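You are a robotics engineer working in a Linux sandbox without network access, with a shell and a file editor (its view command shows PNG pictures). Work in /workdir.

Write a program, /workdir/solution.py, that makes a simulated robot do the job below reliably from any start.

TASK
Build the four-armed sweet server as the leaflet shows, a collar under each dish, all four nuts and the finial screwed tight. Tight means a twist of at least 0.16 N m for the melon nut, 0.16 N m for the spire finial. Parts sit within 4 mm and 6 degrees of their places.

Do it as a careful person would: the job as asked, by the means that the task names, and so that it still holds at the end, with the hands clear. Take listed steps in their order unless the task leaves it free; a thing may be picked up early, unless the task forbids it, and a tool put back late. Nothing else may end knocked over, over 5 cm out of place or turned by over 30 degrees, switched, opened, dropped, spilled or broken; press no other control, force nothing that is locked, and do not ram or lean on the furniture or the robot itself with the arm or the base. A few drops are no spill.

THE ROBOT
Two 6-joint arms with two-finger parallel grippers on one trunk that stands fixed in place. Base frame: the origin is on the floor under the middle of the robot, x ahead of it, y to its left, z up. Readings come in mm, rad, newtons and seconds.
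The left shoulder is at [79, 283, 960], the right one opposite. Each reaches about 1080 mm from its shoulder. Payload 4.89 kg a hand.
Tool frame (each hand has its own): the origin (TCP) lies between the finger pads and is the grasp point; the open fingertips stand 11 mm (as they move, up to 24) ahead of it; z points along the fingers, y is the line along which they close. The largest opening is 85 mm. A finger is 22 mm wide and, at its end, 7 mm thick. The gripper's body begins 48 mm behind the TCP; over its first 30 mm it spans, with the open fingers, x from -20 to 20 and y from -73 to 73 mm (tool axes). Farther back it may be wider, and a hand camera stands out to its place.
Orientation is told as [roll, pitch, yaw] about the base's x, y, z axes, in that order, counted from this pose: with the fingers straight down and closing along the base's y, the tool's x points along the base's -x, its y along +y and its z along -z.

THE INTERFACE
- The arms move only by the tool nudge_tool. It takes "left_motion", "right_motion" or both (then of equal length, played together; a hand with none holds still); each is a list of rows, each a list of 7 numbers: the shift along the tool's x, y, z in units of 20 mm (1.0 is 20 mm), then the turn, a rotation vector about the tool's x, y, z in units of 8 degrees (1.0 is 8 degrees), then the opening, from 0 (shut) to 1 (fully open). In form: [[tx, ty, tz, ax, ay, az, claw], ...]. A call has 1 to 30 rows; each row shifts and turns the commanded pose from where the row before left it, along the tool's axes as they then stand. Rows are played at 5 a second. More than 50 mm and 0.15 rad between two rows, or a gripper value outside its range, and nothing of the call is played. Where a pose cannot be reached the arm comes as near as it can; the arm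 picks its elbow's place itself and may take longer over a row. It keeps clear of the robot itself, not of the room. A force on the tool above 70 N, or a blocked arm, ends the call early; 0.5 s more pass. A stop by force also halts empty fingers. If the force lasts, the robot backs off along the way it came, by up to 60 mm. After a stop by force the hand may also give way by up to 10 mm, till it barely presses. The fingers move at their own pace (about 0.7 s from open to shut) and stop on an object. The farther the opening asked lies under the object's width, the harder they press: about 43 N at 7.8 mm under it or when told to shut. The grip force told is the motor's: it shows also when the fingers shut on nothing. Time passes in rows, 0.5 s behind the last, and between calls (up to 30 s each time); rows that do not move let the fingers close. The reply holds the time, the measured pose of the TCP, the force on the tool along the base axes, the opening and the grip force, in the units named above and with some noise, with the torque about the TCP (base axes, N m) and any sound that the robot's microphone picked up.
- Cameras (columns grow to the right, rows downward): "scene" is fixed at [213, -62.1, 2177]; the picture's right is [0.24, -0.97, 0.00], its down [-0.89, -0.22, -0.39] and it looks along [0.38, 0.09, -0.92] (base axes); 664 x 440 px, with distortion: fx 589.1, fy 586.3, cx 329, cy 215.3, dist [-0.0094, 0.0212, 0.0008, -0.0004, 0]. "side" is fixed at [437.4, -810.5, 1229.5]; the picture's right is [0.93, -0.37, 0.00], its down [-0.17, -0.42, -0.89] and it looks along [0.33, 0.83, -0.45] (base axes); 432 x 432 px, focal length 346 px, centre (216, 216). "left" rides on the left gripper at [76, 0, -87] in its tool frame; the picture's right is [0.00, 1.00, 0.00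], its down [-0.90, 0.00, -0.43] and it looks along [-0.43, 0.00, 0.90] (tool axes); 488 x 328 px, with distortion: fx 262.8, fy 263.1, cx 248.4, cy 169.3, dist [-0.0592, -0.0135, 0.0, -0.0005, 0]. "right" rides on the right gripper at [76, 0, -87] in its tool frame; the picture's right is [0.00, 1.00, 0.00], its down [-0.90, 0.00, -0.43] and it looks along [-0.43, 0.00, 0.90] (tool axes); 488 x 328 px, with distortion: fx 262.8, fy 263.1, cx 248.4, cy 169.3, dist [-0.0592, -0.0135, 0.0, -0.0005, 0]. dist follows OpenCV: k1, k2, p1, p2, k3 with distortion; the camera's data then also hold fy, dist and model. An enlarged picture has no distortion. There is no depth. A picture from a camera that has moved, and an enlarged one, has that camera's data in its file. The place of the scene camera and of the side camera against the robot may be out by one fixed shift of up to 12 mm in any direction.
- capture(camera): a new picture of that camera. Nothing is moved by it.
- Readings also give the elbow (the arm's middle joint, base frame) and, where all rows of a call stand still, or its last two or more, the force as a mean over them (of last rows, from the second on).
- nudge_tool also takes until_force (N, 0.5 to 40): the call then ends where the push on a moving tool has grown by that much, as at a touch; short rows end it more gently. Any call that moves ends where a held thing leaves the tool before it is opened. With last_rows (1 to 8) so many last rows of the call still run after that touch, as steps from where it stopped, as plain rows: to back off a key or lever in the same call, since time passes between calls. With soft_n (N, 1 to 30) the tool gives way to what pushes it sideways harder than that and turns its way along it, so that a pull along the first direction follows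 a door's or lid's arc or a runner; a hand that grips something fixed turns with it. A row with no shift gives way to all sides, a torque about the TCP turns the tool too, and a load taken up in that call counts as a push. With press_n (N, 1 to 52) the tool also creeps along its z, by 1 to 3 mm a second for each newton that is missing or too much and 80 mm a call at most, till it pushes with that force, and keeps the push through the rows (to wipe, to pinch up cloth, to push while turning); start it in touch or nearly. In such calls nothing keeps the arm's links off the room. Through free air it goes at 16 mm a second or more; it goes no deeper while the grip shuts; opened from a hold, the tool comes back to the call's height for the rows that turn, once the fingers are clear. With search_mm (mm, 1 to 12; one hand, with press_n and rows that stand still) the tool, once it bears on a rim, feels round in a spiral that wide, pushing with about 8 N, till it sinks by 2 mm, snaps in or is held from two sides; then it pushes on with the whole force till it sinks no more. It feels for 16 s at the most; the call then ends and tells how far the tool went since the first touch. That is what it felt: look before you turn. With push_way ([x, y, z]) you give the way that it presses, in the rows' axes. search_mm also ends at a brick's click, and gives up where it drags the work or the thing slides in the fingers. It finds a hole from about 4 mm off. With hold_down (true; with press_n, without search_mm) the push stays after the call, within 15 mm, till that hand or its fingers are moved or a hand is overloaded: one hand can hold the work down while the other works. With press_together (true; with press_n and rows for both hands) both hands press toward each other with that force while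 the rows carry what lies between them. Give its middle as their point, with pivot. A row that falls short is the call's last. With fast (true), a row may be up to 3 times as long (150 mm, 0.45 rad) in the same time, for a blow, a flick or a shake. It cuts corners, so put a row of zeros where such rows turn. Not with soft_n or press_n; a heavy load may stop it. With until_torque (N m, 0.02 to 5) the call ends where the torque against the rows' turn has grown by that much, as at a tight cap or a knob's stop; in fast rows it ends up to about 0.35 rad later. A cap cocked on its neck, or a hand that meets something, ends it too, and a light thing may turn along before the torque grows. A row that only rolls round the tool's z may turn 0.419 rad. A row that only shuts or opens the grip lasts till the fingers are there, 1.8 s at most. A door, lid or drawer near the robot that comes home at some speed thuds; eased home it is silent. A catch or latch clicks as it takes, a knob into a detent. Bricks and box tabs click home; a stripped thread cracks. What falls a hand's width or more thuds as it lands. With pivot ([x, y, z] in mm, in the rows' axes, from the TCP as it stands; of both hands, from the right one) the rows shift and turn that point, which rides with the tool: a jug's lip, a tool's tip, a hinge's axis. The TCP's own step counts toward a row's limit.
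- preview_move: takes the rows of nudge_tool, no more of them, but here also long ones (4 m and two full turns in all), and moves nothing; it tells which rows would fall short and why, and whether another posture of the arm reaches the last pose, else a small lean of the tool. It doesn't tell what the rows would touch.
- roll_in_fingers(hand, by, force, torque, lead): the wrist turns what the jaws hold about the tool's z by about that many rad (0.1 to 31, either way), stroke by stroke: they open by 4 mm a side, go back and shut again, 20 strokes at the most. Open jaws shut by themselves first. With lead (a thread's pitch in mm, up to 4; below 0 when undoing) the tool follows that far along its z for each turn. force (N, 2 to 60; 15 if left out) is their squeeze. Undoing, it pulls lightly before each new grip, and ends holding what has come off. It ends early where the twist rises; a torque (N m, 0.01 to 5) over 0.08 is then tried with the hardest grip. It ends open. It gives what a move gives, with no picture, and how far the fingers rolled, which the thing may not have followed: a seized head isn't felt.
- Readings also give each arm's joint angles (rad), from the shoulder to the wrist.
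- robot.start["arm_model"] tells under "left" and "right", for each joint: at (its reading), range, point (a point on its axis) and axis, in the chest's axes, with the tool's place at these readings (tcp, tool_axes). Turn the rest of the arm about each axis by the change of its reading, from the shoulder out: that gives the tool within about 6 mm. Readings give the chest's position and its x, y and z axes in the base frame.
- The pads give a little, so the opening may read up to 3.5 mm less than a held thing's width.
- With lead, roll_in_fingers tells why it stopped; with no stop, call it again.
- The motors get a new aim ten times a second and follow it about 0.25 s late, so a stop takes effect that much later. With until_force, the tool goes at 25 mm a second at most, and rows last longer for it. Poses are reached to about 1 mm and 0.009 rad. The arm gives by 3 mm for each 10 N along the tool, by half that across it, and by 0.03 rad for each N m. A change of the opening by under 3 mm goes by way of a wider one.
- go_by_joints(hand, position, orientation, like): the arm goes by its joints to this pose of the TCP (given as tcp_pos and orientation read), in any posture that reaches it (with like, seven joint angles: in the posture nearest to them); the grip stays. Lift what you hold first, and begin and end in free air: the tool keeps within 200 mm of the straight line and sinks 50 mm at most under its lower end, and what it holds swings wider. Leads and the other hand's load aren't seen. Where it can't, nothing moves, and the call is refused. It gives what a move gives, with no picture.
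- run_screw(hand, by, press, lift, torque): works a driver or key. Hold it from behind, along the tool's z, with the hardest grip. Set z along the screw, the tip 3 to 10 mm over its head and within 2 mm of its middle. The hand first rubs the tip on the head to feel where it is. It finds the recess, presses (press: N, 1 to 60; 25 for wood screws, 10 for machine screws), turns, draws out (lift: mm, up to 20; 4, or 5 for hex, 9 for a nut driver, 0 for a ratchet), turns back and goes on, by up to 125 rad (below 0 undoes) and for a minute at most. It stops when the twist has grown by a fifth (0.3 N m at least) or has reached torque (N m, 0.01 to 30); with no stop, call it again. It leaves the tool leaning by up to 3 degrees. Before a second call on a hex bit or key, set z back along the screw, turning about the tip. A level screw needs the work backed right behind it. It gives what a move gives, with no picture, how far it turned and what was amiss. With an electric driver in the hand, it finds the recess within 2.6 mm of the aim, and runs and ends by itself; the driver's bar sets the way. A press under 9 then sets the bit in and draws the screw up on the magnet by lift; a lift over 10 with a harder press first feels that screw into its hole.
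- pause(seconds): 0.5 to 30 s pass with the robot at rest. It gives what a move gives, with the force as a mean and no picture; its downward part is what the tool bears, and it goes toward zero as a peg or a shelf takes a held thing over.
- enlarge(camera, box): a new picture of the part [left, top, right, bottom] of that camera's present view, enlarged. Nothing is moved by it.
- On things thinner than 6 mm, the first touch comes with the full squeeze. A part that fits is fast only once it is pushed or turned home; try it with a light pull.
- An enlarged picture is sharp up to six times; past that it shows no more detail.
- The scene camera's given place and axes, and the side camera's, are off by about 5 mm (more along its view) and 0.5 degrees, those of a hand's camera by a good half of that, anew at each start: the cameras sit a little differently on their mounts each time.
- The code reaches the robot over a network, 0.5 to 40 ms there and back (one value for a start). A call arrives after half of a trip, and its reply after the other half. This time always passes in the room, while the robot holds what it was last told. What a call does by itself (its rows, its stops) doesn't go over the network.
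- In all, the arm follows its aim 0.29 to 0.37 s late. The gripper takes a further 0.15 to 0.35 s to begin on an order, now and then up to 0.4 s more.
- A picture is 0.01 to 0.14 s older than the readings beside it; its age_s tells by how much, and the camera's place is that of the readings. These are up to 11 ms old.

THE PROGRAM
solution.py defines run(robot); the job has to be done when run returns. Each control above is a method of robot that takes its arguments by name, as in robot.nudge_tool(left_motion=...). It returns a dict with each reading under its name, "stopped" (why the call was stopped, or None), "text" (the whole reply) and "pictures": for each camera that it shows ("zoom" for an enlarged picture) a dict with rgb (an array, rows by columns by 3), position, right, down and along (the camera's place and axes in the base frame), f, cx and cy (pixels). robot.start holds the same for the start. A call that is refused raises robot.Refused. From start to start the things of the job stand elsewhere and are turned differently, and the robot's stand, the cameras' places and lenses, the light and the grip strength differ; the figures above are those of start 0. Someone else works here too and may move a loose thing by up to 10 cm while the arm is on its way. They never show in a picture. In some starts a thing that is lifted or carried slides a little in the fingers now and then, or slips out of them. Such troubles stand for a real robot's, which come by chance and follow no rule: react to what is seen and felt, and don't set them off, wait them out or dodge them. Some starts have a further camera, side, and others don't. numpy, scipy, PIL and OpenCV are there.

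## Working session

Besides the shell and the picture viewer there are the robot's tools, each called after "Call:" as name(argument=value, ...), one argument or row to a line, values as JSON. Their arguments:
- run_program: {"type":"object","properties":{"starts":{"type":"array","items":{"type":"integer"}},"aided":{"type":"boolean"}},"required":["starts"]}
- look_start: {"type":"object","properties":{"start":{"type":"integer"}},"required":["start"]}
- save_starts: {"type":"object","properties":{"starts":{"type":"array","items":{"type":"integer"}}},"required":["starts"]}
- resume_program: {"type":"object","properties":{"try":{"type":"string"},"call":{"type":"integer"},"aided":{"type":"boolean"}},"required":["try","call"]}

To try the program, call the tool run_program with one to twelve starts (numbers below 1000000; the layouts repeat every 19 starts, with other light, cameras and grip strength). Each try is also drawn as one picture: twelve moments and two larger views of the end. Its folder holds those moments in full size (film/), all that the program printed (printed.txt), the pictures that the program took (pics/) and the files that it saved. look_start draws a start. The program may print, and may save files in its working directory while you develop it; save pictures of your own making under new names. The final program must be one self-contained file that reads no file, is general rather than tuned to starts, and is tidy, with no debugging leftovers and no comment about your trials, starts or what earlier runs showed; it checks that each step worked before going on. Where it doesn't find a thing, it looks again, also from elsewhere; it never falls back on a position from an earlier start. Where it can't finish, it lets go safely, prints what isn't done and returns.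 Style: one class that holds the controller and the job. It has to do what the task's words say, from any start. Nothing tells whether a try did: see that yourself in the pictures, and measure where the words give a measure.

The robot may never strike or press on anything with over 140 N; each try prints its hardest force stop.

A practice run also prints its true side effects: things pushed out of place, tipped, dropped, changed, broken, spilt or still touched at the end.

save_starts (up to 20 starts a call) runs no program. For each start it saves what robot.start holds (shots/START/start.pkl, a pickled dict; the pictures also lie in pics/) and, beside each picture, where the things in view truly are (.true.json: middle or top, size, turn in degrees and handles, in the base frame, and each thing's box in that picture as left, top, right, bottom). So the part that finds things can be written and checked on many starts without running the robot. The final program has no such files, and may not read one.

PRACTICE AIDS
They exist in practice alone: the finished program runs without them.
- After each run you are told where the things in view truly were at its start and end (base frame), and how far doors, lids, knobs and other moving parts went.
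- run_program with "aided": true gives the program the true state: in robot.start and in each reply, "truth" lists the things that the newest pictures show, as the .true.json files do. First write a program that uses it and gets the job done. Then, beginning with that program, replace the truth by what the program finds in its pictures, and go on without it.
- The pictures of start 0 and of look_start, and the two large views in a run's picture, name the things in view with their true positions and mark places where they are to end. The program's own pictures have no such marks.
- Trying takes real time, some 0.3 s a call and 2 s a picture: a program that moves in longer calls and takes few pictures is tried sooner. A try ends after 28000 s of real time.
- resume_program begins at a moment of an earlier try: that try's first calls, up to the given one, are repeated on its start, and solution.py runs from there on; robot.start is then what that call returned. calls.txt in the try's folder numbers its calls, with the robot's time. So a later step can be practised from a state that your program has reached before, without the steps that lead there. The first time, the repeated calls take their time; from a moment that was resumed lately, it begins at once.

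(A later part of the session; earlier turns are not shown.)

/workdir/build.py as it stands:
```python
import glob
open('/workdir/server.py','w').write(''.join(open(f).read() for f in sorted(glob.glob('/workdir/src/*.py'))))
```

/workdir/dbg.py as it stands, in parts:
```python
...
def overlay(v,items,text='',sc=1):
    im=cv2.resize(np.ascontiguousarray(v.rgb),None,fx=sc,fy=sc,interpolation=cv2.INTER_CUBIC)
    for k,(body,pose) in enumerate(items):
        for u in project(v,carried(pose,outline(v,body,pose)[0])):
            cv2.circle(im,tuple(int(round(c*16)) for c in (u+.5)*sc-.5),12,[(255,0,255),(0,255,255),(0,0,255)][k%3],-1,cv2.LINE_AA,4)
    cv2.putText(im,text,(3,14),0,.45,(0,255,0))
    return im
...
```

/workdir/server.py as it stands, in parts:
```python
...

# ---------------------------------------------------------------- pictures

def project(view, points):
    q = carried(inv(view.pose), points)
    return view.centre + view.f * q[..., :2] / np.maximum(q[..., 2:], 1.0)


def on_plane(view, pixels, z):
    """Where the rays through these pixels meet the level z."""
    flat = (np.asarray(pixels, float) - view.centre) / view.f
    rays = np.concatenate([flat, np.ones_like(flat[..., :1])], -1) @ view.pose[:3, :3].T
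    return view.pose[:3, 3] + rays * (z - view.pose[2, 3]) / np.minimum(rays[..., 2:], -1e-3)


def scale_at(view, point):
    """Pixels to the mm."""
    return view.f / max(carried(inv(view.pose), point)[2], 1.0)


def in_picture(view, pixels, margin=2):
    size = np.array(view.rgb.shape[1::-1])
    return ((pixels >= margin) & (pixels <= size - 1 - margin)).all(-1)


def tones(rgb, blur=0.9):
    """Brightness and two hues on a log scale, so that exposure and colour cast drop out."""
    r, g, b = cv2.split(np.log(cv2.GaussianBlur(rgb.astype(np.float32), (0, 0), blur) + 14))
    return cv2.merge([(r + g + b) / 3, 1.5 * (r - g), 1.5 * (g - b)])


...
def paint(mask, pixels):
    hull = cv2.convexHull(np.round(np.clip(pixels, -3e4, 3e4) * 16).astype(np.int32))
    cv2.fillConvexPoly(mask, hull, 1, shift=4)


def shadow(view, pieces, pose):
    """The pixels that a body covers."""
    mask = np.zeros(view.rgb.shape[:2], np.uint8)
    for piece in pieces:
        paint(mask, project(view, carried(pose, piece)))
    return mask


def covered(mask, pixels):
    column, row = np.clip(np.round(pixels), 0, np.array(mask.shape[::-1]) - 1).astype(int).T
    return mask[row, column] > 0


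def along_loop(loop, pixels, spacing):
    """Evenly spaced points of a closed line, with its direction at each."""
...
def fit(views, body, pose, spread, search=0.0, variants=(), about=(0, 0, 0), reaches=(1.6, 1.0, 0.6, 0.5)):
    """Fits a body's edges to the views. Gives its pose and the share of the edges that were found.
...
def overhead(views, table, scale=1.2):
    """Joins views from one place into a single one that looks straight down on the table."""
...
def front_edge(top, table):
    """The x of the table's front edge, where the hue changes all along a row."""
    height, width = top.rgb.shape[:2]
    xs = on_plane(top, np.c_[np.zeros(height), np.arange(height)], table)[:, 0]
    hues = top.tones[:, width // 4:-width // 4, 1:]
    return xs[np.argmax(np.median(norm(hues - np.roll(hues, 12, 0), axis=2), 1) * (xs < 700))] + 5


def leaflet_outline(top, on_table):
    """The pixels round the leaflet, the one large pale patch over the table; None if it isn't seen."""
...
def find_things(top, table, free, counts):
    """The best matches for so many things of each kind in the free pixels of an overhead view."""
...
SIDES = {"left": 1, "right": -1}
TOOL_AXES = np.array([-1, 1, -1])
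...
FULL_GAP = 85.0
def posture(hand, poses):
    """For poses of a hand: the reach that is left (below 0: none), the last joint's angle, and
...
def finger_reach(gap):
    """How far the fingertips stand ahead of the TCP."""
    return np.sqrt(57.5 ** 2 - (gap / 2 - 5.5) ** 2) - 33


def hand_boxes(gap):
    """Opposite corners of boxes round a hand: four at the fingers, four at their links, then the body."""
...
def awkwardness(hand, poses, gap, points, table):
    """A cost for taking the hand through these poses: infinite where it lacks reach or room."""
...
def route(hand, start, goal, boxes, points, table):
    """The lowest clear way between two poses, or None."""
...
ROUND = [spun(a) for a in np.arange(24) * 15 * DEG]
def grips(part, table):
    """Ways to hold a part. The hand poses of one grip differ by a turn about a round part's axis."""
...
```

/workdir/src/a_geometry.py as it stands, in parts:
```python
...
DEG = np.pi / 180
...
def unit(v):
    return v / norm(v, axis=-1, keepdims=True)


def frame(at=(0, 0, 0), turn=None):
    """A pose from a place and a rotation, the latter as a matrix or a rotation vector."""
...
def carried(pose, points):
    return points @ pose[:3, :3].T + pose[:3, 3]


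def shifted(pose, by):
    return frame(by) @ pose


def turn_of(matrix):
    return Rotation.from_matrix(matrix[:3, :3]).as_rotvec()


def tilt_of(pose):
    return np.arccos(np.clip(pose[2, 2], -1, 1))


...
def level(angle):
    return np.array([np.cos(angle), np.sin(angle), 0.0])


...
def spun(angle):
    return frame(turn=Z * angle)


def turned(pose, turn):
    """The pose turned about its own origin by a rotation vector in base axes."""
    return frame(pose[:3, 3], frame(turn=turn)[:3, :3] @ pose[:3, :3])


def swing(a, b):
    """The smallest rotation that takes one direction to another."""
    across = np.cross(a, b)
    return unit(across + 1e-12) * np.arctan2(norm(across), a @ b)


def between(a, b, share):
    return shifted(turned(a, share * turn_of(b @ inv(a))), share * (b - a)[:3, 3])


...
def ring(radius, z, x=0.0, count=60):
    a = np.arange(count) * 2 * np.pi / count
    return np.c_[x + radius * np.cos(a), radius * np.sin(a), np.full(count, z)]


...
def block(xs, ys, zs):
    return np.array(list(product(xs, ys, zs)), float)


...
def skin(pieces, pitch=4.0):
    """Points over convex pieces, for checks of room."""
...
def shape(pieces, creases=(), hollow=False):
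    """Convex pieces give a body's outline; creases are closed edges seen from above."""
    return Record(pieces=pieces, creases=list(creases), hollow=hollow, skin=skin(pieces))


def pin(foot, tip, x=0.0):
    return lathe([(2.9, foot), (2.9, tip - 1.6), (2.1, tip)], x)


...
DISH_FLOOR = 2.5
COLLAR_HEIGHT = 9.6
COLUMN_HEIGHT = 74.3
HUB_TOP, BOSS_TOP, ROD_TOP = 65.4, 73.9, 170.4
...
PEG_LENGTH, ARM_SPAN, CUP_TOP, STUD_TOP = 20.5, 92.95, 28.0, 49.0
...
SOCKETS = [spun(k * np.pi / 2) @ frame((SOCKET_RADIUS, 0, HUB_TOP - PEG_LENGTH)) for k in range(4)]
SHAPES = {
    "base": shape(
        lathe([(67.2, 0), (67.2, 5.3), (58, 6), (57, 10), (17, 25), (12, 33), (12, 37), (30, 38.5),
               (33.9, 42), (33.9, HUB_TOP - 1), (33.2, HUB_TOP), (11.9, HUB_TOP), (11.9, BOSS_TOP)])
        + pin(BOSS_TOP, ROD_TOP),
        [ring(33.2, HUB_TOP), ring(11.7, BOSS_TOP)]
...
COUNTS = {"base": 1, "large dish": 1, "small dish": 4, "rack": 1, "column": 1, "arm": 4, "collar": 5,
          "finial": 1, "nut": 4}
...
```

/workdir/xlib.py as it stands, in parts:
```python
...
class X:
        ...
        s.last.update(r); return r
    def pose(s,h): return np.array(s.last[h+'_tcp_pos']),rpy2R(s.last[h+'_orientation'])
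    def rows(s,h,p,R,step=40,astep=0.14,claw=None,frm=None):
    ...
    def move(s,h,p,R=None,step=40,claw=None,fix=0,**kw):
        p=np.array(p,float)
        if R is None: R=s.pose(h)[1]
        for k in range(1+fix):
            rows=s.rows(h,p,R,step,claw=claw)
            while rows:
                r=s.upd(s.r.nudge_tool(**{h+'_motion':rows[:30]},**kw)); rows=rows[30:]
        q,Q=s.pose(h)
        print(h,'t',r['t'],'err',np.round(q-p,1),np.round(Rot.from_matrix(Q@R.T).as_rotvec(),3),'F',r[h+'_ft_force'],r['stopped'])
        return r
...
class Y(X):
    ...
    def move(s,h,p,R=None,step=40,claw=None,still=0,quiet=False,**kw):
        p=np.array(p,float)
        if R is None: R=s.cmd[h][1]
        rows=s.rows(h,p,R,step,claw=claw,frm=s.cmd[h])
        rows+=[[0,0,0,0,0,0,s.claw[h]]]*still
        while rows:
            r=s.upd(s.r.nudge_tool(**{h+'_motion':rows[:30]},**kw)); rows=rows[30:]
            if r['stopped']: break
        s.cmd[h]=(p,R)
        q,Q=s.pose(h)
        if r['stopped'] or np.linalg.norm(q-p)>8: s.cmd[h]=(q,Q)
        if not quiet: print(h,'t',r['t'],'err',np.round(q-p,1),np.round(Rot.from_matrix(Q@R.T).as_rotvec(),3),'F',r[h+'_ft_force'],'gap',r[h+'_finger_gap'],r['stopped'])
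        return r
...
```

```bash
cd /workdir && python - <<'E'
s=open('src/b_vision.py').read()
s=s.replace('''def project(view, points):''','''def view_of(picture):
    """A picture with its camera's pose. hidden marks the pixels that are to be ignored."""
    axes = Rotation.from_matrix(np.c_[picture["right"], picture["down"], picture["along"]]).as_matrix()
    rgb = picture["rgb"]
    return Record(pose=frame(picture["position"], axes), f=picture["f"], rgb=rgb, tones=tones(rgb),
                  centre=np.array([picture["cx"], picture["cy"]]), hidden=np.zeros(rgb.shape[:2], np.uint8))


def changed(record, **fields):
    return Record(**{**vars(record), **fields})


def project(view, points):''',1)
open('src/b_vision.py','w').write(s)
s=open('src/a_geometry.py').read()
s+='''

def points_of(thing):
    return carried(thing.pose, SHAPES[thing.kind].skin)


def middle_of(thing):
    points = points_of(thing)
    return (points.min(0) + points.max(0)) / 2


def corners_of(points, margin=0.0):
    return block(*zip(points.min(0) - margin, points.max(0) + margin))


# What the next part on a pin rests on, in the frame of the part below it.
SEATS = {"base": Z * BOSS_TOP, "arm": np.array([ARM_SPAN, 0, CUP_TOP]), "column": Z * COLUMN_HEIGHT,
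         "collar": Z * COLLAR_HEIGHT, "small dish": Z * DISH_FLOOR, "large dish": Z * DISH_FLOOR}
# The leaflet's steps after the base: which part goes on which posts. Posts 0 to 3 are the sockets
# with their arms' studs, post 4 is the rod.
ROD, STUDS = 4, [0, 1, 2, 3]
STEPS = [("arm", STUDS), ("column", [ROD]), ("collar", STUDS), ("small dish", STUDS), ("nut", STUDS),
         ("collar", [ROD]), ("large dish", [ROD]), ("finial", [ROD])]
THREADED = ("nut", "finial")


def design(base, steps):
    """The server on a base at this pose after so many steps, as parts with their posts."""
    parts, tops = [Record(kind="base", pose=base, post=ROD)], {}
    tops[ROD] = parts[0]
    for kind, posts in STEPS[:steps]:
        for post in posts:
            pose = tops[post].pose @ frame(SEATS[tops[post].kind]) if post in tops else base @ SOCKETS[post]
            tops[post] = Record(kind=kind, pose=pose, post=post)
            parts.append(tops[post])
    return parts
'''
open('src/a_geometry.py','w').write(s)
E
cat > src/e_builder.py <<'E'


# ---------------------------------------------------------------- the controller and the job

NOMINAL_TABLE = 740.0
OPENING = 9.0       # how much wider than a part the fingers open
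HOVER = 60.0        # how far a hand stands back from its grip to look
GOOD_FIT = 0.35     # the share of a part's edges that has to be seen
TWIST = 0.24        # N m, with a margin over the 0.16 that counts as tight


class Builder:
    """A step that goes wrong raises RuntimeError; the job then looks over the table and carries on."""

    def __init__(self, robot):
        self.robot, self.readings = robot, dict(robot.start)
        self.lenses = {name: view_of(robot.start["pictures"][name]) for name in ("scene", *SIDES)}
        self.mounts = {hand: inv(self.pose(hand)) @ self.lenses[hand].pose for hand in SIDES}
        self.camera_errors = {hand: np.eye(4) for hand in SIDES}
        self.claws = {hand: 1.0 for hand in SIDES}
        self.table, self.front, self.leaflet = NOMINAL_TABLE, None, np.zeros((0, 3))
        self.loose, self.racks, self.stacks, self.landmarks = [], [], {}, []
        self.site, self.held = None, None

    # ------------------------------------------------ moving

    def call(self, control, **arguments):
        reply = getattr(self.robot, control)(**arguments)
        self.readings.update(reply)
        return reply

    def pose(self, hand):
        turn = Rotation.from_euler("xyz", self.readings[hand + "_orientation"]).as_matrix()
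        return frame(self.readings[hand + "_tcp_pos"], turn)

    def force(self, hand):
        return np.array(self.readings[hand + "_ft_force"])

    def gap(self, hand):
        return self.readings[hand + "_finger_gap"]

    def slide(self, hand, poses, stride=48.0, **options):
        """Moves along straight lines through the poses. Gives the reason if it was stopped."""
        rows, last = [], self.pose(hand)
        for pose in poses:
            count = int(max(norm((pose - last)[:3, 3]) / stride, norm(turn_of(inv(last) @ pose)) / 0.148)) + 1
            marks = [between(last, pose, k / count) for k in range(count + 1)]
            for step in (inv(a) @ b for a, b in zip(marks, marks[1:])):
                rows.append(np.r_[step[:3, 3] * TOOL_AXES / 20, turn_of(step) * TOOL_AXES / (8 * DEG),
                                  self.claws[hand]].tolist())
            last = pose
        for first in range(0, len(rows), 30):
            stopped = self.call("nudge_tool", **{hand + "_motion": rows[first:first + 30]}, **options)["stopped"]
            if stopped:
                return stopped
        return None

    def go(self, hand, pose):
        """A short move to a pose. It lands more truly than rows do."""
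        stopped = self.call("go_by_joints", hand=hand, position=pose[:3, 3].tolist(),
                            orientation=Rotation.from_matrix(pose[:3, :3]).as_euler("xyz").tolist(),
                            like=list(self.readings[hand + "_joint angles"]))["stopped"]
        if stopped:
            raise RuntimeError(f"the {hand} arm was stopped: {stopped}")

    def travel(self, hand, goal):
        """Takes a hand, and what it holds, over everything else to a pose."""
        boxes = hand_boxes(max(self.gap(hand), self.claws[hand] * FULL_GAP))
        if self.holds(hand):
            boxes = np.r_[boxes, [corners_of(carried(self.held.grip, SHAPES[self.held.part.kind].skin))[[0, -1]]]]
        path = route(hand, self.pose(hand), goal, boxes, self.obstacles(), self.table)
        if path is None:
            raise RuntimeError(f"no clear way for the {hand} hand")
        stopped = self.slide(hand, path)
        if stopped:
            raise RuntimeError(f"the {hand} arm was stopped: {stopped}")
        self.go(hand, goal)

    def set_fingers(self, hand, gap):
        self.claws[hand] = min(gap / FULL_GAP, 1.0)
        self.call("nudge_tool", **{hand + "_motion": [[0, 0, 0, 0, 0, 0, self.claws[hand]]]})

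    def park(self, hand):
        rest = frame((400, 520 * SIDES[hand], self.table + 280))
        if norm((self.pose(hand) - rest)[:3, 3]) > 20:
            self.travel(hand, rest)

    def make_way_for(self, hand):
        self.park("left" if hand == "right" else "right")

    # ------------------------------------------------ what is where

    def holds(self, hand):
        return self.held is not None and self.held.hand == hand

    def things(self, but=()):
        """All that stands on the table or is mounted, without what is held."""
        but = [*but, self.held and self.held.part]
        things = self.loose + self.racks + [part for stack in self.stacks.values() for part in stack]
        return [thing for thing in things if not any(thing is other for other in but)]

    def obstacles(self, but=(), also=()):
        return np.vstack([self.leaflet] + [points_of(thing) for thing in self.things(but) + list(also)])

    def scene_error(self, place):
        """How far the scene camera is out at a place, going by things that a hand camera saw too."""
        if not self.landmarks:
            return np.zeros(3)
        places, errors = np.array(self.landmarks).swapaxes(0, 1)
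        return np.average(errors, 0, 1 / (norm(places[:, :2] - place[:2], axis=1) + 30) ** 3)

    def update(self, part, pose):
        """Takes a hand camera's word for a part's pose, and corrects the scene camera's by it."""
        if part.sighting is not None:
            self.landmarks.append((part.sighting[:3, 3], (pose - part.sighting)[:3, 3] * (1, 1, 0)))
        part.pose, part.sighting = pose, None
        for thing in self.loose + self.racks:
            if thing.sighting is not None:
                thing.pose = shifted(thing.sighting, self.scene_error(thing.sighting[:3, 3]))
                thing.pose[2, 3] += self.table - thing.table

    def scene_views(self):
        """The scene camera's whole picture, then enlarged tiles of it where the table is."""
        lens = self.lenses["scene"]
        size = np.array(lens.rgb.shape[1::-1])
        pixels = project(lens, block(range(520, 1200, 20), range(-820, 780, 20), [self.table]))
        tiles = np.unique(pixels[in_picture(lens, pixels, 0)] // (size // 4), axis=0).astype(int)
        boxes = [np.r_[0, 0, size]] + [np.r_[tile, tile + 1] * np.tile(size // 4, 2) for tile in tiles]
        return [view_of(self.robot.enlarge(camera="scene", box=box.tolist())["pictures"]["zoom"]) for box in boxes]

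    def survey(self):
        """Finds the loose parts, the rack and the leaflet from above."""
        for hand in SIDES:
            self.park(hand)
        top = overhead(self.scene_views(), self.table)
        self.front = front_edge(top, self.table)
        xs = on_plane(top, np.c_[np.zeros(len(top.rgb)), np.arange(len(top.rgb))], self.table)[:, :1]
        free = (xs > self.front - 25) & (top.hidden == 0)
        corners, taken = leaflet_outline(top, free), np.zeros_like(top.hidden)
        if corners is not None:
            paint(taken, corners)
            foot = along_loop(on_plane(top, corners, self.table), corners, 8)[0]
            self.leaflet = np.vstack([foot + self.scene_error(foot.mean(0)) + Z * z for z in range(0, 330, 10)])
        wanted = dict(COUNTS)
        for part in (part for stack in self.stacks.values() for part in stack):
            wanted[part.kind] -= 1
            taken |= shadow(top, SHAPES[part.kind].pieces, shifted(part.pose, -self.scene_error(part.pose[:3, 3])))
        found = find_things(top, self.table, free & (cv2.dilate(taken, np.ones((7, 7))) == 0), wanted)
        for thing in found:
            thing.sighting, thing.table = thing.pose, self.table
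            thing.pose = shifted(thing.pose, self.scene_error(thing.pose[:3, 3]))
        self.loose = [thing for thing in found if thing.kind != "rack"]
        self.racks = [thing for thing in found if thing.kind == "rack"]

    # ------------------------------------------------ looking with a hand camera

    def hide(self, view, hand, pose, focus, but=()):
        """Marks what covers the view of a point: the fingers, what they hold and things in front."""
        pieces = [carried(pose, block(*box.T)) for box in hand_boxes(self.gap(hand))[:8]]
        if self.holds(hand) and not any(self.held.part is part for part in but):
            pieces += [carried(pose @ self.held.grip, piece) for piece in SHAPES[self.held.part.kind].pieces]
        eye = view.pose[:3, 3]
        for thing in self.things(but):
            if norm(thing.pose[:2, 3] - focus[:2]) < 250:
                own = [carried(thing.pose, piece[::1 + len(piece) // 40]) for piece in SHAPES[thing.kind].pieces]
                pieces += [piece for piece in own if piece[:, 2].max() > focus[2]
                           and 40 < norm(piece.mean(0) - eye) < norm(focus - eye) + 15]
        view.hidden = cv2.dilate(shadow(view, pieces, np.eye(4)), np.ones((5, 5)))

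    def snap(self, hand, points, margin, but=(), focus=None):
        """An enlarged view of these points."""
        lens = changed(self.lenses[hand], pose=self.pose(hand) @ self.mounts[hand])
        size, pixels = np.array(lens.rgb.shape[1::-1]), project(lens, points)
        half = (np.ptp(pixels, axis=0) / 2 + margin * scale_at(lens, points.mean(0))) / size
        half = np.clip(half.max(), 1 / 12, 1 / 2) * size
        middle = np.clip((pixels.min(0) + pixels.max(0)) / 2, half, size - half)
        box = np.round(np.r_[middle - half, middle + half]).astype(int).tolist()
        view = view_of(self.robot.enlarge(camera=hand, box=box)["pictures"]["zoom"])
        view.hand = view.pose @ inv(self.mounts[hand])
        view.pose = view.pose @ self.camera_errors[hand]
        self.hide(view, hand, view.hand, points.mean(0) if focus is None else focus, but)
        return view

    def calibrate(self, hand):
        """Finds how a hand's camera sits, and the table's height, from many views of one small part."""
        easy = np.array([700, 330 * SIDES[hand]])
        part = min((p for p in self.loose if p.kind in ("collar", "column", "nut") and p.pose[2, 2] > 0.9),
                   key=lambda p: norm(p.pose[:2, 3] - easy) + 250 * (p.kind != "collar"))
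        body, top = SHAPES[part.kind], Z * SHAPES[part.kind].skin[:, 2].max()
        self.make_way_for(hand)
        views, pixels, pose = [], [], part.pose
        for yaw, lean, offset in [(0, 0, (0, 0, 150)), (0, 0, (0, 0, 55)), (0, 25, (55, 0, 70)), (0, -25, (20, 50, 70)),
                                  (95, 20, (20, -50, 70)), (95, -20, (60, 0, 60)), (150, 0, (0, 0, 70)),
                                  (-95, 20, (20, 50, 70)), (-95, -20, (0, 0, 120)), (-150, 0, (50, -40, 60))]:
            stand = frame(carried(pose, top)) @ spun(yaw * DEG) @ frame(turn=Y * lean * DEG) @ frame(offset)
            if awkwardness(hand, [stand], FULL_GAP, self.obstacles(), self.table) < 3:
                self.travel(hand, stand)
                search = 6 if views else 28
                view = self.snap(hand, carried(pose, body.skin), search + 3, [part])
                seen, share = fit([view], body, pose, (5, 5, 1, 0, 0, 0), search, about=top)
                if share > GOOD_FIT:
                    pose = shifted(seen, Z * (pose - seen)[2, 3])
                    views.append(view)
                    pixels.append(project(view, carried(seen, top)))
        if len(views) < 6:
            raise RuntimeError(f"the {hand} camera lost sight of a {part.kind}")

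        def misses(x):
            offsets = [(project(changed(v, pose=v.pose @ frame(x[:3], x[3:6])), x[6:]) - p) / scale_at(v, x[6:])
                       for v, p in zip(views, pixels)]
            return np.r_[np.ravel(offsets) / 0.2, x[:6] / (3, 3, 3, 0.006, 0.006, 0.006)]

        x = least_squares(misses, np.r_[np.zeros(6), carried(pose, top)], loss="soft_l1", x_scale="jac").x
        self.camera_errors[hand] = self.camera_errors[hand] @ frame(x[:3], x[3:6])
        self.table = x[8] - top[2]
        self.update(part, frame(x[6:] - top))

    def locate(self, hand, part):
        """Looks at a loose part from nearby and updates its pose."""
        view = self.snap(hand, points_of(part), 14, [part])
        kinds = THREADED if part.kind in THREADED and part.sighting is not None else [part.kind]
        upright = part.pose[2, 2] > 0.9
        spread = (4, 4, 0.3, 0, 0, 0) if upright else (4, 4, 1, 0.05, 0.05, 0.1)
        spread = {"arm": (4, 4, 1.5, 0.03, 0.03, 0.1), "base": (4, 4, 0.3, 0, 0, 0.2)}.get(part.kind, spread)
        variants = [part.pose @ spun(a * 10 * DEG) for a in range(9)] if part.kind == "base" else ()
        about = SHAPES[part.kind].skin.mean(0)
        fits = {kind: fit([view], SHAPES[kind], part.pose, spread, 12, variants, about) for kind in kinds}
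        kind = max(kinds, key=lambda kind: fits[kind][1])
        pose, share = fits[kind]
        if share < GOOD_FIT:
            raise RuntimeError(f"the {part.kind} isn't where it was")
        self.update(part, pose)
        part.kind = kind

    def measure_grip(self):
        """Finds how the held part sits between the fingers."""
        hand, part = self.held.hand, self.held.part
        if not -3.6 < self.gap(hand) - self.held.width < 3:
            raise RuntimeError(f"the {part.kind} has left the fingers")
        body = SHAPES[part.kind]
        view = self.snap(hand, carried(self.pose(hand) @ self.held.grip, body.skin), 8, [part])
        view.pose = inv(view.hand) @ view.pose
        about = carried(inv(self.held.grip), Z * (8 - finger_reach(self.held.width)))
        grip, share = fit([view], body, self.held.grip, (3, 1.5, 1.5, 0.05, 0.1, 0.05), 5, about=about,
                          reaches=(2.5, 1.6, 1.0, 0.6, 0.5))
        if share < GOOD_FIT * 0.8:
            raise RuntimeError(f"the {part.kind} doesn't sit in the fingers as it should")
        self.held.grip = grip

    def lookouts(self, hand, pose, points, but, count):
        """Poses near this one from which the camera sees the points, from different sides."""
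        obstacles, focus, options = self.obstacles(), points.mean(0), []
        for offset in product((-70, -35, 0, 35, 70), (-70, -35, 0, 35, 70), (0, 35)):
            stand = shifted(pose, offset)
            cost = awkwardness(hand, [stand], self.gap(hand), obstacles, self.table)
            if self.holds(hand):
                load = carried(stand @ self.held.grip, SHAPES[self.held.part.kind].skin)
                low, high = corners_of(load, 8)[[0, -1]]
                cost += 99 * ((obstacles > low) & (obstacles < high)).all(1).any()
            if cost < 20:
                view = changed(self.lenses[hand], pose=stand @ self.mounts[hand])
                self.hide(view, hand, stand, focus, but)
                pixels = project(view, points)
                seen = in_picture(view, pixels, 20) & ~covered(view.hidden, pixels)
                ray = view.pose[:3, 3] - focus
                cost += 20 * (1 - seen.mean()) + norm(ray) / 100 + 4 * max(unit(ray)[2] - 0.93, 0) / 0.07
                options.append(Record(pose=stand, cost=cost, ray=unit(ray)))
        if not options:
            raise RuntimeError("no place to look from")
        chosen = []
        for _ in range(count):
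            chosen.append(min(options, key=lambda option: option.cost + sum(
                15 * max(0.45 - norm(option.ray - other.ray), 0) for other in chosen)))
        return [option.pose for option in reversed(chosen)]

    def measure_post(self, hand, post, pose, count=2):
        """Measures the topmost part on a post, or the base at an empty socket, from near a pose."""
        part = self.stacks.get(post, self.stacks[ROD])[-1]
        body = SHAPES[part.kind]
        if post not in self.stacks:
            about = carried(SOCKETS[post], Z * PEG_LENGTH)
            points = np.r_[ring(34, HUB_TOP, count=8), ring(6, 0, count=12) + about]
            spread = (3, 3, 0.7, 0.003, 0.003, 0.05)
        else:
            about = carried(inv(part.pose), self.tip(post))
            seat = SEATS[part.kind]
            if part.kind not in ("base", "arm"):
                body = changed(body, pieces=body.pieces + pin(seat[2], about[2]))
            points = np.r_[np.linspace(seat + (about - seat) / 4, about, 8), ring(12, 0, count=8) + seat]
            spread = (3, 3, 1, 0.02, 0.02, 0.02 if part.kind == "arm" else 0)
        points, views = carried(part.pose, points), []
        for stand in self.lookouts(hand, pose, points, [part], count):
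            self.travel(hand, stand)
            framed = points_of(part) if body.hollow else points
            views.append(self.snap(hand, framed, 10, [part] + self.stacks.get(post, []), points.mean(0)))
        pose, share = fit(views[::-1], body, part.pose, spread, 7, about=about, reaches=(2.5, 1.6, 1.0, 0.6, 0.5))
        if share < GOOD_FIT * 0.8:
            raise RuntimeError(f"the {part.kind} on the server isn't where it was")
        if post in self.stacks:
            self.tips[post] = carried(pose, about)
        part.pose = pose
        return views

    def tip(self, post):
        return self.tips[post]

    # ------------------------------------------------ planning

    def plan(self, part, goals, also=(), hands=SIDES):
        """The easiest way to take a part to one of the goals, or None. Without goals, just to lift it.

        A goal has a pose for the part, the height from which it is lowered, and the lean it allows.
        """
        points, best = self.obstacles([part], also), None
        for grip in grips(part, self.table):
            extra = 3 * grip.lean + 4 * grip.spare
            if best and best.cost < extra:
                break
            gap = grip.width + OPENING
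            for hand in hands:
                def rated(poses, rise):
                    for pose in poses:
                        way = [pose, shifted(pose, Z * rise), pose @ frame(Z * HOVER)]
                        cost = awkwardness(hand, way, gap, points, self.table)
                        if cost < np.inf:
                            yield cost + abs(posture(hand, pose).roll) / 8, pose

                cost, take = min(rated(grip.poses, 28), key=lambda option: option[0], default=(np.inf, None))
                if take is None:
                    continue
                hold = inv(part.pose) @ take
                for goal in goals or [None]:
                    leave, total = None, cost + extra
                    if goal:
                        poses = [goal.pose @ turn @ hold for turn in (ROUND if goal.round else ROUND[:1])]
                        poses = [pose for pose in poses if tilt_of(pose) < goal.lean]
                        more, leave = min(rated(poses, goal.rise), key=lambda option: option[0], default=(np.inf, None))
                        total += more + goal.cost
                    if total < (best.cost if best else np.inf):
                        best = Record(cost=total, part=part, hand=hand, width=grip.width, hold=hold, goal=goal,
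                                      leave=leave)
        return best

    def goal_on(self, kind, post):
        if post not in self.stacks:
            return Record(pose=self.stacks[ROD][0].pose @ SOCKETS[post], rise=PEG_LENGTH + 12, round=False,
                          lean=50 * DEG, cost=0, post=post)
        below = self.stacks[post][-1]
        seat = frame(carried(below.pose, SEATS[below.kind]))
        return Record(pose=seat, rise=self.tip(post)[2] - seat[2, 3] + 12, round=True,
                      lean=(3 if kind in THREADED else 50) * DEG, cost=0, post=post)

    # ------------------------------------------------ handling

    def take(self, plan):
        """Grips a part as planned and lifts it."""
        hand, part = plan.hand, plan.part
        grasp = part.pose @ plan.hold
        self.go_gently(hand, grasp @ frame(Z * 5))
        self.go(hand, grasp)
        self.set_fingers(hand, 0)
        self.held = Record(hand=hand, part=part, width=plan.width, grip=inv(self.pose(hand)) @ part.pose)
        if not -3.6 < self.gap(hand) - plan.width < 3:
            raise RuntimeError(f"the fingers missed the {part.kind}")
        self.go_gently(hand, shifted(grasp, Z * 28), 30)

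    def go_gently(self, hand, pose, limit=8):
        stopped = self.slide(hand, [pose], until_force=limit)
        if stopped:
            raise RuntimeError(f"the {hand} hand met something: {stopped}")

    def approach(self, plan):
        """Brings the open hand over a part and looks at it."""
        self.make_way_for(plan.hand)
        self.claws[plan.hand] = (plan.width + OPENING) / FULL_GAP
        self.travel(plan.hand, plan.part.pose @ plan.hold @ frame(Z * HOVER))
        self.locate(plan.hand, plan.part)

    def aligned(self, pose, goal):
        """The hand pose nearest to this one that puts the held part at the goal."""
        if not goal.round:
            return goal.pose @ inv(self.held.grip)
        part = pose @ self.held.grip
        part = turned(part, swing(part[:3, 2], goal.pose[:3, 2]))
        return frame(goal.pose[:3, 3], part[:3, :3]) @ inv(self.held.grip)

    def settle(self, hand, pose):
        """Moves till the held part's origin is truly where this hand pose puts it."""
        aim = pose
        for _ in range(4):
            self.go(hand, aim)
            miss = (pose - self.pose(hand))[:3] @ self.held.grip[:, 3]
            if norm(miss[:2]) < 0.3:
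                break
            aim = shifted(aim, 0.7 * miss)
        return aim

    def touch_down(self, hand, depth, force=3.0):
        """Lowers the held part till it bears on something. Gives its pose then."""
        self.slide(hand, [shifted(self.pose(hand), -Z * depth)], stride=1.0, until_force=force)
        return self.pose(hand) @ self.held.grip

    def let_go(self):
        hand, part = self.held.hand, self.held.part
        part.pose = self.pose(hand) @ self.held.grip
        self.set_fingers(hand, self.held.width + OPENING)
        self.held = None
        self.slide(hand, [self.pose(hand) @ frame(Z * HOVER)])

    def set_down(self, plan):
        """Carries the held part to a place on the table."""
        hand = plan.hand
        self.travel(hand, shifted(plan.leave, Z * 28))
        self.measure_grip()
        pose = self.aligned(plan.leave, plan.goal)
        self.go_gently(hand, shifted(pose, Z * 5))
        self.go(hand, shifted(pose, Z * 2))
        self.touch_down(hand, 6)
        self.let_go()
        plan.part.pose = frame(np.r_[plan.part.pose[:2, 3], plan.goal.pose[2, 3]], plan.part.pose[:3, :3])

    def thread_on(self, hand, pose, depth):
        """Feels the held part onto its pin or into its socket, which is that deep. True if it went."""
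        for offset in [np.zeros(3)] + [1.2 * level(a * 60 * DEG) for a in range(6)]:
            aim = self.settle(hand, shifted(pose, offset + Z * (depth + 2)))
            free = self.force(hand)
            for sunk in (3, 5, 7):
                self.go(hand, shifted(aim, -Z * sunk))
                if (self.force(hand) - free)[2] > 3:
                    break
            else:
                return True
        self.go(hand, shifted(pose, Z * (depth + 12)))
        return False


def run(robot):
    Builder(robot).run()
E
cat > dev.py <<'E'
"""development wrapper: logs, overlays, checkpoints"""
import sys,os,pickle,time,traceback
sys.path.insert(0,'/workdir')
import server
from server import *
from dbg import overlay,sheet
from PIL import Image
np.set_printoptions(precision=2,suppress=True,linewidth=200)
class Tap:
    def __init__(s,robot,n=0): s.r=robot;s.n=n;s.start=robot.start;s.Refused=robot.Refused;s.verbose=False;s.t=0
    def __getattr__(s,name):
        f=getattr(s.r,name)
        def g(**k):
            s.n+=1;r=f(**k);s.t=r.get('t',s.t)
            h=k.get('hand') or ('left' if 'left_motion' in k else 'right')
            if name!='enlarge' and (s.verbose or r['stopped'] or name=='roll_in_fingers' or 'sound' in r['text']):
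                print(f'  #{s.n} {name[:5]} {h[0]} t{r["t"]:.0f}',np.array(r[h+'_tcp_pos']),'F',np.array(r[h+'_ft_force']),'gap',r[h+'_finger_gap'],r['stopped'] or '',{a:b for a,b in r.items() if 'sound' in a} or '')
                if name=='roll_in_fingers': print('   ',k,[l for l in r['text'].split('\n') if not l.startswith(('left_','right_','chest','t:'))])
            return r
        return g
G=Record(tap=None,k=0,quiet=False)
_fit=server.fit
def fit_logged(views,body,pose,spread,*a,**k):
    out=_fit(views,body,pose,spread,*a,**k)
    if hasattr(views[0],'hand'):
        who=sys._getframe(1).f_code.co_name;who=sys._getframe(2).f_code.co_name if who.startswith('<') else who
        name=next((n for n,b in SHAPES.items() if b.pieces[0] is body.pieces[0]),'pin')
        ab=np.array(k.get('about',a[2] if len(a)>2 else (0,0,0)),float);G.k+=1
        d=carried(out[0],ab)-carried(pose,ab)
        print(f'  fit{G.k} #{G.tap.n} {who} {name} {out[1]:.2f} d',d,'w',np.degrees(turn_of(out[0]@inv(pose))).round(1))
        for j,v in enumerate(views):
            w=changed(v,rgb=(v.rgb*np.where(v.hidden[...,None]>0,np.array([.7,.7,1]),1)).astype(np.uint8))
            Image.fromarray(overlay(w,[(body,out[0])],f'{G.k} {who} {name} {out[1]:.2f}')).save(f'fit{G.k:03d}{"abc"[j]}.jpg',quality=88)
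        pickle.dump(([changed(v,tones=None,rgb=cv2.imencode('.png',v.rgb)[1],hidden=cv2.imencode('.png',v.hidden)[1]) for v in views],name,body if name=='pin' or body is not SHAPES[name] else None,pose,spread,a,k,out),open(f'fit{G.k:03d}.pkl','wb'))
    return out
server.fit=fit_logged
def save(b,tag):
    d={k:v for k,v in vars(b).items() if k not in('robot',)}
    d['readings']={k:v for k,v in d['readings'].items() if k!='pictures'}
    d['lenses']={k:changed(v,tones=None,rgb=np.zeros(v.rgb.shape,bool)[...,:0],hidden=None) for k,v in d['lenses'].items()}
    pickle.dump(d,open(f'state_{b.robot.n}.pkl','wb'));print(f'== {tag} call {b.robot.n} t {b.robot.t:.0f} wall {time.time()-G.t0:.0f}')
def begin(robot,state=None,cls=None):
    G.t0=time.time();cls=cls or Builder
    if state is None:
        G.tap=Tap(robot);return cls(G.tap)
    G.tap=Tap(robot,int(state.split('_')[-1][:-4]));b=cls.__new__(cls)
    vars(b).update(pickle.load(open('/workdir/runs/'+state,'rb')));b.robot=G.tap
    return b
E
cat > solution.py <<'E'
import sys; sys.path.insert(0,'/workdir')
from dev import *
def run(robot):
    b=begin(robot); b.tips={}
    snap=b.snap
    def s2(hand,*a,**k):
        v=snap(hand,*a,**k); d=v.hand@inv(b.pose(hand)); print('   pic-reading',(v.hand-b.pose(hand))[:3,3],turn_of(d)*1000,v.rgb.shape); return v
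    b.snap=s2
    b.survey(); print([(t.kind,t.pose[:2,3].round()) for t in b.loose if t.kind in THREADED])
    for h in SIDES:
        b.calibrate(h); print(h,b.camera_errors[h][:3,3],turn_of(b.camera_errors[h])*1000,b.table,b.landmarks[-1])
    del b.snap
    save(b,'calibrated')
E
python build.py
```

```text
(no output)
```

Call:
run_program(
  starts=[0],
)

```text
start 0: the program ran to its end; ended at 114 s after 77 calls; force stops 0; side effects: none; picture: runs/012_start0/film.png
truly, at the start (base frame, mm): sweet server base middle [910.0, 14.0, 825.0], turned -93.0 degrees; scroll arm middle [1014.0, -152.0, 764.0], turned 8.0 degrees; leaf collar middle [779.0, 239.0, 745.0], turned 106.0 degrees; small sweet dish middle [690.0, 115.0, 750.0], turned 83.0 degrees; scroll arm middle [596.0, 132.0, 764.0], turned 96.0 degrees; leaf collar middle [637.0, 388.0, 745.0], turned -149.0 degrees; small sweet dish middle [805.0, 565.0, 750.0], turned -139.0 degrees; scroll arm middle [1038.0, -339.0, 764.0], turned 29.0 degrees; leaf collar middle [768.0, 364.0, 745.0], turned 22.0 degrees; small sweet dish middle [668.0, 276.0, 750.0], turned -32.0 degrees; scroll arm middle [600.0, -111.0, 764.0], turned 104.0 degrees; leaf collar middle [857.0, 250.0, 745.0], turned -41.0 degrees; small sweet dish middle [963.0, 487.0, 750.0], turned -86.0 degrees; flanged column middle [793.0, -5.0, 777.0], turned 94.0 degrees; leaf collar middle [725.0, 0.0, 745.0], turned -163.0 degrees; large sweet dish middle [697.0, -349.0, 750.0], turned 3.0 degrees
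truly, at the end (base frame, mm): sweet server base middle [910.0, 14.0, 825.0], turned -93.0 degrees; scroll arm middle [1014.0, -152.0, 764.0], turned 8.0 degrees; leaf collar middle [779.0, 239.0, 745.0], turned 106.0 degrees; small sweet dish middle [690.0, 115.0, 750.0], turned 83.0 degrees; scroll arm middle [596.0, 132.0, 764.0], turned 96.0 degrees; leaf collar middle [637.0, 388.0, 745.0], turned -149.0 degrees; small sweet dish middle [805.0, 565.0, 750.0], turned -139.0 degrees; scroll arm middle [1038.0, -339.0, 764.0], turned 29.0 degrees; leaf collar middle [768.0, 364.0, 745.0], turned 22.0 degrees; small sweet dish middle [668.0, 276.0, 750.0], turned -32.0 degrees; scroll arm middle [600.0, -111.0, 764.0], turned 104.0 degrees; leaf collar middle [857.0, 250.0, 745.0], turned -41.0 degrees; small sweet dish middle [963.0, 487.0, 750.0], turned -86.0 degrees; flanged column middle [793.0, -5.0, 777.0], turned 94.0 degrees; leaf collar middle [725.0, 0.0, 745.0], turned -163.0 degrees; large sweet dish middle [697.0, -349.0, 750.0], turned 3.0 degrees
0.09  0.17] [ 0.27 -1.16  0.55] (327, 488, 3)
  fit3 #27 calibrate collar 1.00 d [ 1.74 -0.14  5.77] w [-0.  0. -0.]
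   pic-reading [ 0.28  0.6  -0.39] [ 0.59 -0.9   1.89] (327, 488, 3)
  fit4 #30 calibrate collar 0.98 d [-3.48 -0.07  3.63] w [0. 0. 0.]
   pic-reading [-0.94 -1.83  0.21] [-0.1   0.63  1.58] (327, 488, 3)
  fit5 #33 calibrate collar 1.00 d [3.69 1.7  6.  ] w [-0.  0.  0.]
   pic-reading [-1.09 -2.21 -0.43] [1.15 0.85 1.79] (327, 488, 3)
  fit6 #36 calibrate collar 0.94 d [ 0.56 -3.38  3.64] w [ 0. -0. -0.]
   pic-reading [ 0.16 -2.95  0.15] [-2.3   2.11  0.84] (327, 488, 3)
  fit7 #39 calibrate collar 0.98 d [-0.18  3.49  4.5 ] w [ 0.  0. -0.]
   pic-reading [ 1.79 -1.17  0.18] [-2.3  -0.08  0.91] (327, 488, 3)
  fit8 #43 calibrate collar 1.00 d [-2.99 -0.86  5.06] w [-0.  0.  0.]
   pic-reading [ 1.93 -1.34 -0.07] [-1.67  0.82  0.12] (327, 488, 3)
  fit9 #46 calibrate collar 0.98 d [0.89 3.35 4.26] w [-0.  0. -0.]
   pic-reading [ 1.64 -2.64  0.23] [-2.2   0.69  1.62] (327, 488, 3)
  fit10 #49 calibrate collar 1.00 d [ 1.58 -1.3   5.71] w [-0. -0. -0.]
left [ 1.95 -1.58  5.92] [-3.86 -5.24  0.91] 740.2373270751575 (array([645.14, 390.47, 740.  ]), array([-7.35, -3.85,  0.  ]))
   pic-reading [-0.1   0.34 -0.01] [-1.06  0.79  0.12] (327, 488, 3)
  fit11 #55 calibrate collar 0.99 d [-2.82  0.69 -0.02] w [ 0.  0. -0.]
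   pic-reading [-0.41  0.15 -0.2 ] [ 1.37  1.26 -1.38] (327, 488, 3)
  fit12 #58 calibrate collar 0.97 d [ 0.39  0.19 -0.64] w [0. 0. 0.]
   pic-reading [-0.11  0.65 -0.18] [0.58 0.07 0.08] (327, 488, 3)
  fit13 #61 calibrate collar 0.99 d [ 0.51  0.26 -0.53] w [-0.  0. -0.]
   pic-reading [-0.62  0.69 -0.4 ] [ 0.11  1.4  -0.53] (327, 488, 3)
  fit14 #64 calibrate collar 1.00 d [ 1.04  0.28 -0.39] w [-0. -0. -0.]
   pic-reading [-0.66  0.44  0.09] [-1.18  1.85 -0.1 ] (327, 488, 3)
  fit15 #67 calibrate collar 0.96 d [ 0.37  0.46 -0.79] w [-0. -0.  0.]
   pic-reading [-1.    0.14 -0.09] [-1.96  1.34 -0.64] (327, 488, 3)
  fit16 #70 calibrate collar 0.99 d [-0.59  0.81 -0.77] w [-0. -0. -0.]
   pic-reading [-0.42 -0.59 -0.17] [-0.89  0.33 -0.81] (327, 488, 3)
  fit17 #74 calibrate collar 1.00 d [-1.97 -0.55  0.1 ] w [-0. -0. -0.]
   pic-reading [-0.54 -0.13 -0.01] [ 0.92 -1.11  0.55] (327, 488, 3)
  fit18 #77 calibrate collar 0.96 d [-0.16  0.77 -0.24] w [-0.  0. -0.]
right [ 1.17  0.11 -0.19] [-2.03 -0.49  6.4 ] 739.8553103639628 (array([733.57,   1.94, 740.  ]), array([-9.4 , -1.85, -0.  ]))
== calibrated call 77 t 114 wall 113
```

```bash
cd /workdir
cat runs/012_start0/printed.txt | tail -60
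```

```text
[('nut', array([909., -97.])), ('nut', array([814., 131.])), ('finial', array([635., -17.])), ('nut', array([ 961., -296.])), ('nut', array([722., -60.]))]
   pic-reading [ 0.04  0.43 -0.09] [-0.14 -1.03  0.27] (327, 488, 3)
  fit1 #21 calibrate collar 0.88 d [-8.75 -4.47  3.1 ] w [-0. -0. -0.]
   pic-reading [ 0.11 -0.03  0.04] [0.12 0.1  0.08] (327, 488, 3)
  fit2 #24 calibrate collar 0.98 d [ 0.48 -0.47  4.76] w [0. 0. 0.]
   pic-reading [ 0.03 -0.09  0.17] [ 0.27 -1.16  0.55] (327, 488, 3)
  fit3 #27 calibrate collar 1.00 d [ 1.74 -0.14  5.77] w [-0.  0. -0.]
   pic-reading [ 0.28  0.6  -0.39] [ 0.59 -0.9   1.89] (327, 488, 3)
  fit4 #30 calibrate collar 0.98 d [-3.48 -0.07  3.63] w [0. 0. 0.]
   pic-reading [-0.94 -1.83  0.21] [-0.1   0.63  1.58] (327, 488, 3)
  fit5 #33 calibrate collar 1.00 d [3.69 1.7  6.  ] w [-0.  0.  0.]
   pic-reading [-1.09 -2.21 -0.43] [1.15 0.85 1.79] (327, 488, 3)
  fit6 #36 calibrate collar 0.94 d [ 0.56 -3.38  3.64] w [ 0. -0. -0.]
   pic-reading [ 0.16 -2.95  0.15] [-2.3   2.11  0.84] (327, 488, 3)
  fit7 #39 calibrate collar 0.98 d [-0.18  3.49  4.5 ] w [ 0.  0. -0.]
   pic-reading [ 1.79 -1.17  0.18] [-2.3  -0.08  0.91] (327, 488, 3)
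  fit8 #43 calibrate collar 1.00 d [-2.99 -0.86  5.06] w [-0.  0.  0.]
   pic-reading [ 1.93 -1.34 -0.07] [-1.67  0.82  0.12] (327, 488, 3)
  fit9 #46 calibrate collar 0.98 d [0.89 3.35 4.26] w [-0.  0. -0.]
   pic-reading [ 1.64 -2.64  0.23] [-2.2   0.69  1.62] (327, 488, 3)
  fit10 #49 calibrate collar 1.00 d [ 1.58 -1.3   5.71] w [-0. -0. -0.]
left [ 1.95 -1.58  5.92] [-3.86 -5.24  0.91] 740.2373270751575 (array([645.14, 390.47, 740.  ]), array([-7.35, -3.85,  0.  ]))
   pic-reading [-0.1   0.34 -0.01] [-1.06  0.79  0.12] (327, 488, 3)
  fit11 #55 calibrate collar 0.99 d [-2.82  0.69 -0.02] w [ 0.  0. -0.]
   pic-reading [-0.41  0.15 -0.2 ] [ 1.37  1.26 -1.38] (327, 488, 3)
  fit12 #58 calibrate collar 0.97 d [ 0.39  0.19 -0.64] w [0. 0. 0.]
   pic-reading [-0.11  0.65 -0.18] [0.58 0.07 0.08] (327, 488, 3)
  fit13 #61 calibrate collar 0.99 d [ 0.51  0.26 -0.53] w [-0.  0. -0.]
   pic-reading [-0.62  0.69 -0.4 ] [ 0.11  1.4  -0.53] (327, 488, 3)
  fit14 #64 calibrate collar 1.00 d [ 1.04  0.28 -0.39] w [-0. -0. -0.]
   pic-reading [-0.66  0.44  0.09] [-1.18  1.85 -0.1 ] (327, 488, 3)
  fit15 #67 calibrate collar 0.96 d [ 0.37  0.46 -0.79] w [-0. -0.  0.]
   pic-reading [-1.    0.14 -0.09] [-1.96  1.34 -0.64] (327, 488, 3)
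  fit16 #70 calibrate collar 0.99 d [-0.59  0.81 -0.77] w [-0. -0. -0.]
   pic-reading [-0.42 -0.59 -0.17] [-0.89  0.33 -0.81] (327, 488, 3)
  fit17 #74 calibrate collar 1.00 d [-1.97 -0.55  0.1 ] w [-0. -0. -0.]
   pic-reading [-0.54 -0.13 -0.01] [ 0.92 -1.11  0.55] (327, 488, 3)
  fit18 #77 calibrate collar 0.96 d [-0.16  0.77 -0.24] w [-0.  0. -0.]
right [ 1.17  0.11 -0.19] [-2.03 -0.49  6.4 ] 739.8553103639628 (array([733.57,   1.94, 740.  ]), array([-9.4 , -1.85, -0.  ]))
== calibrated call 77 t 114 wall 113
```

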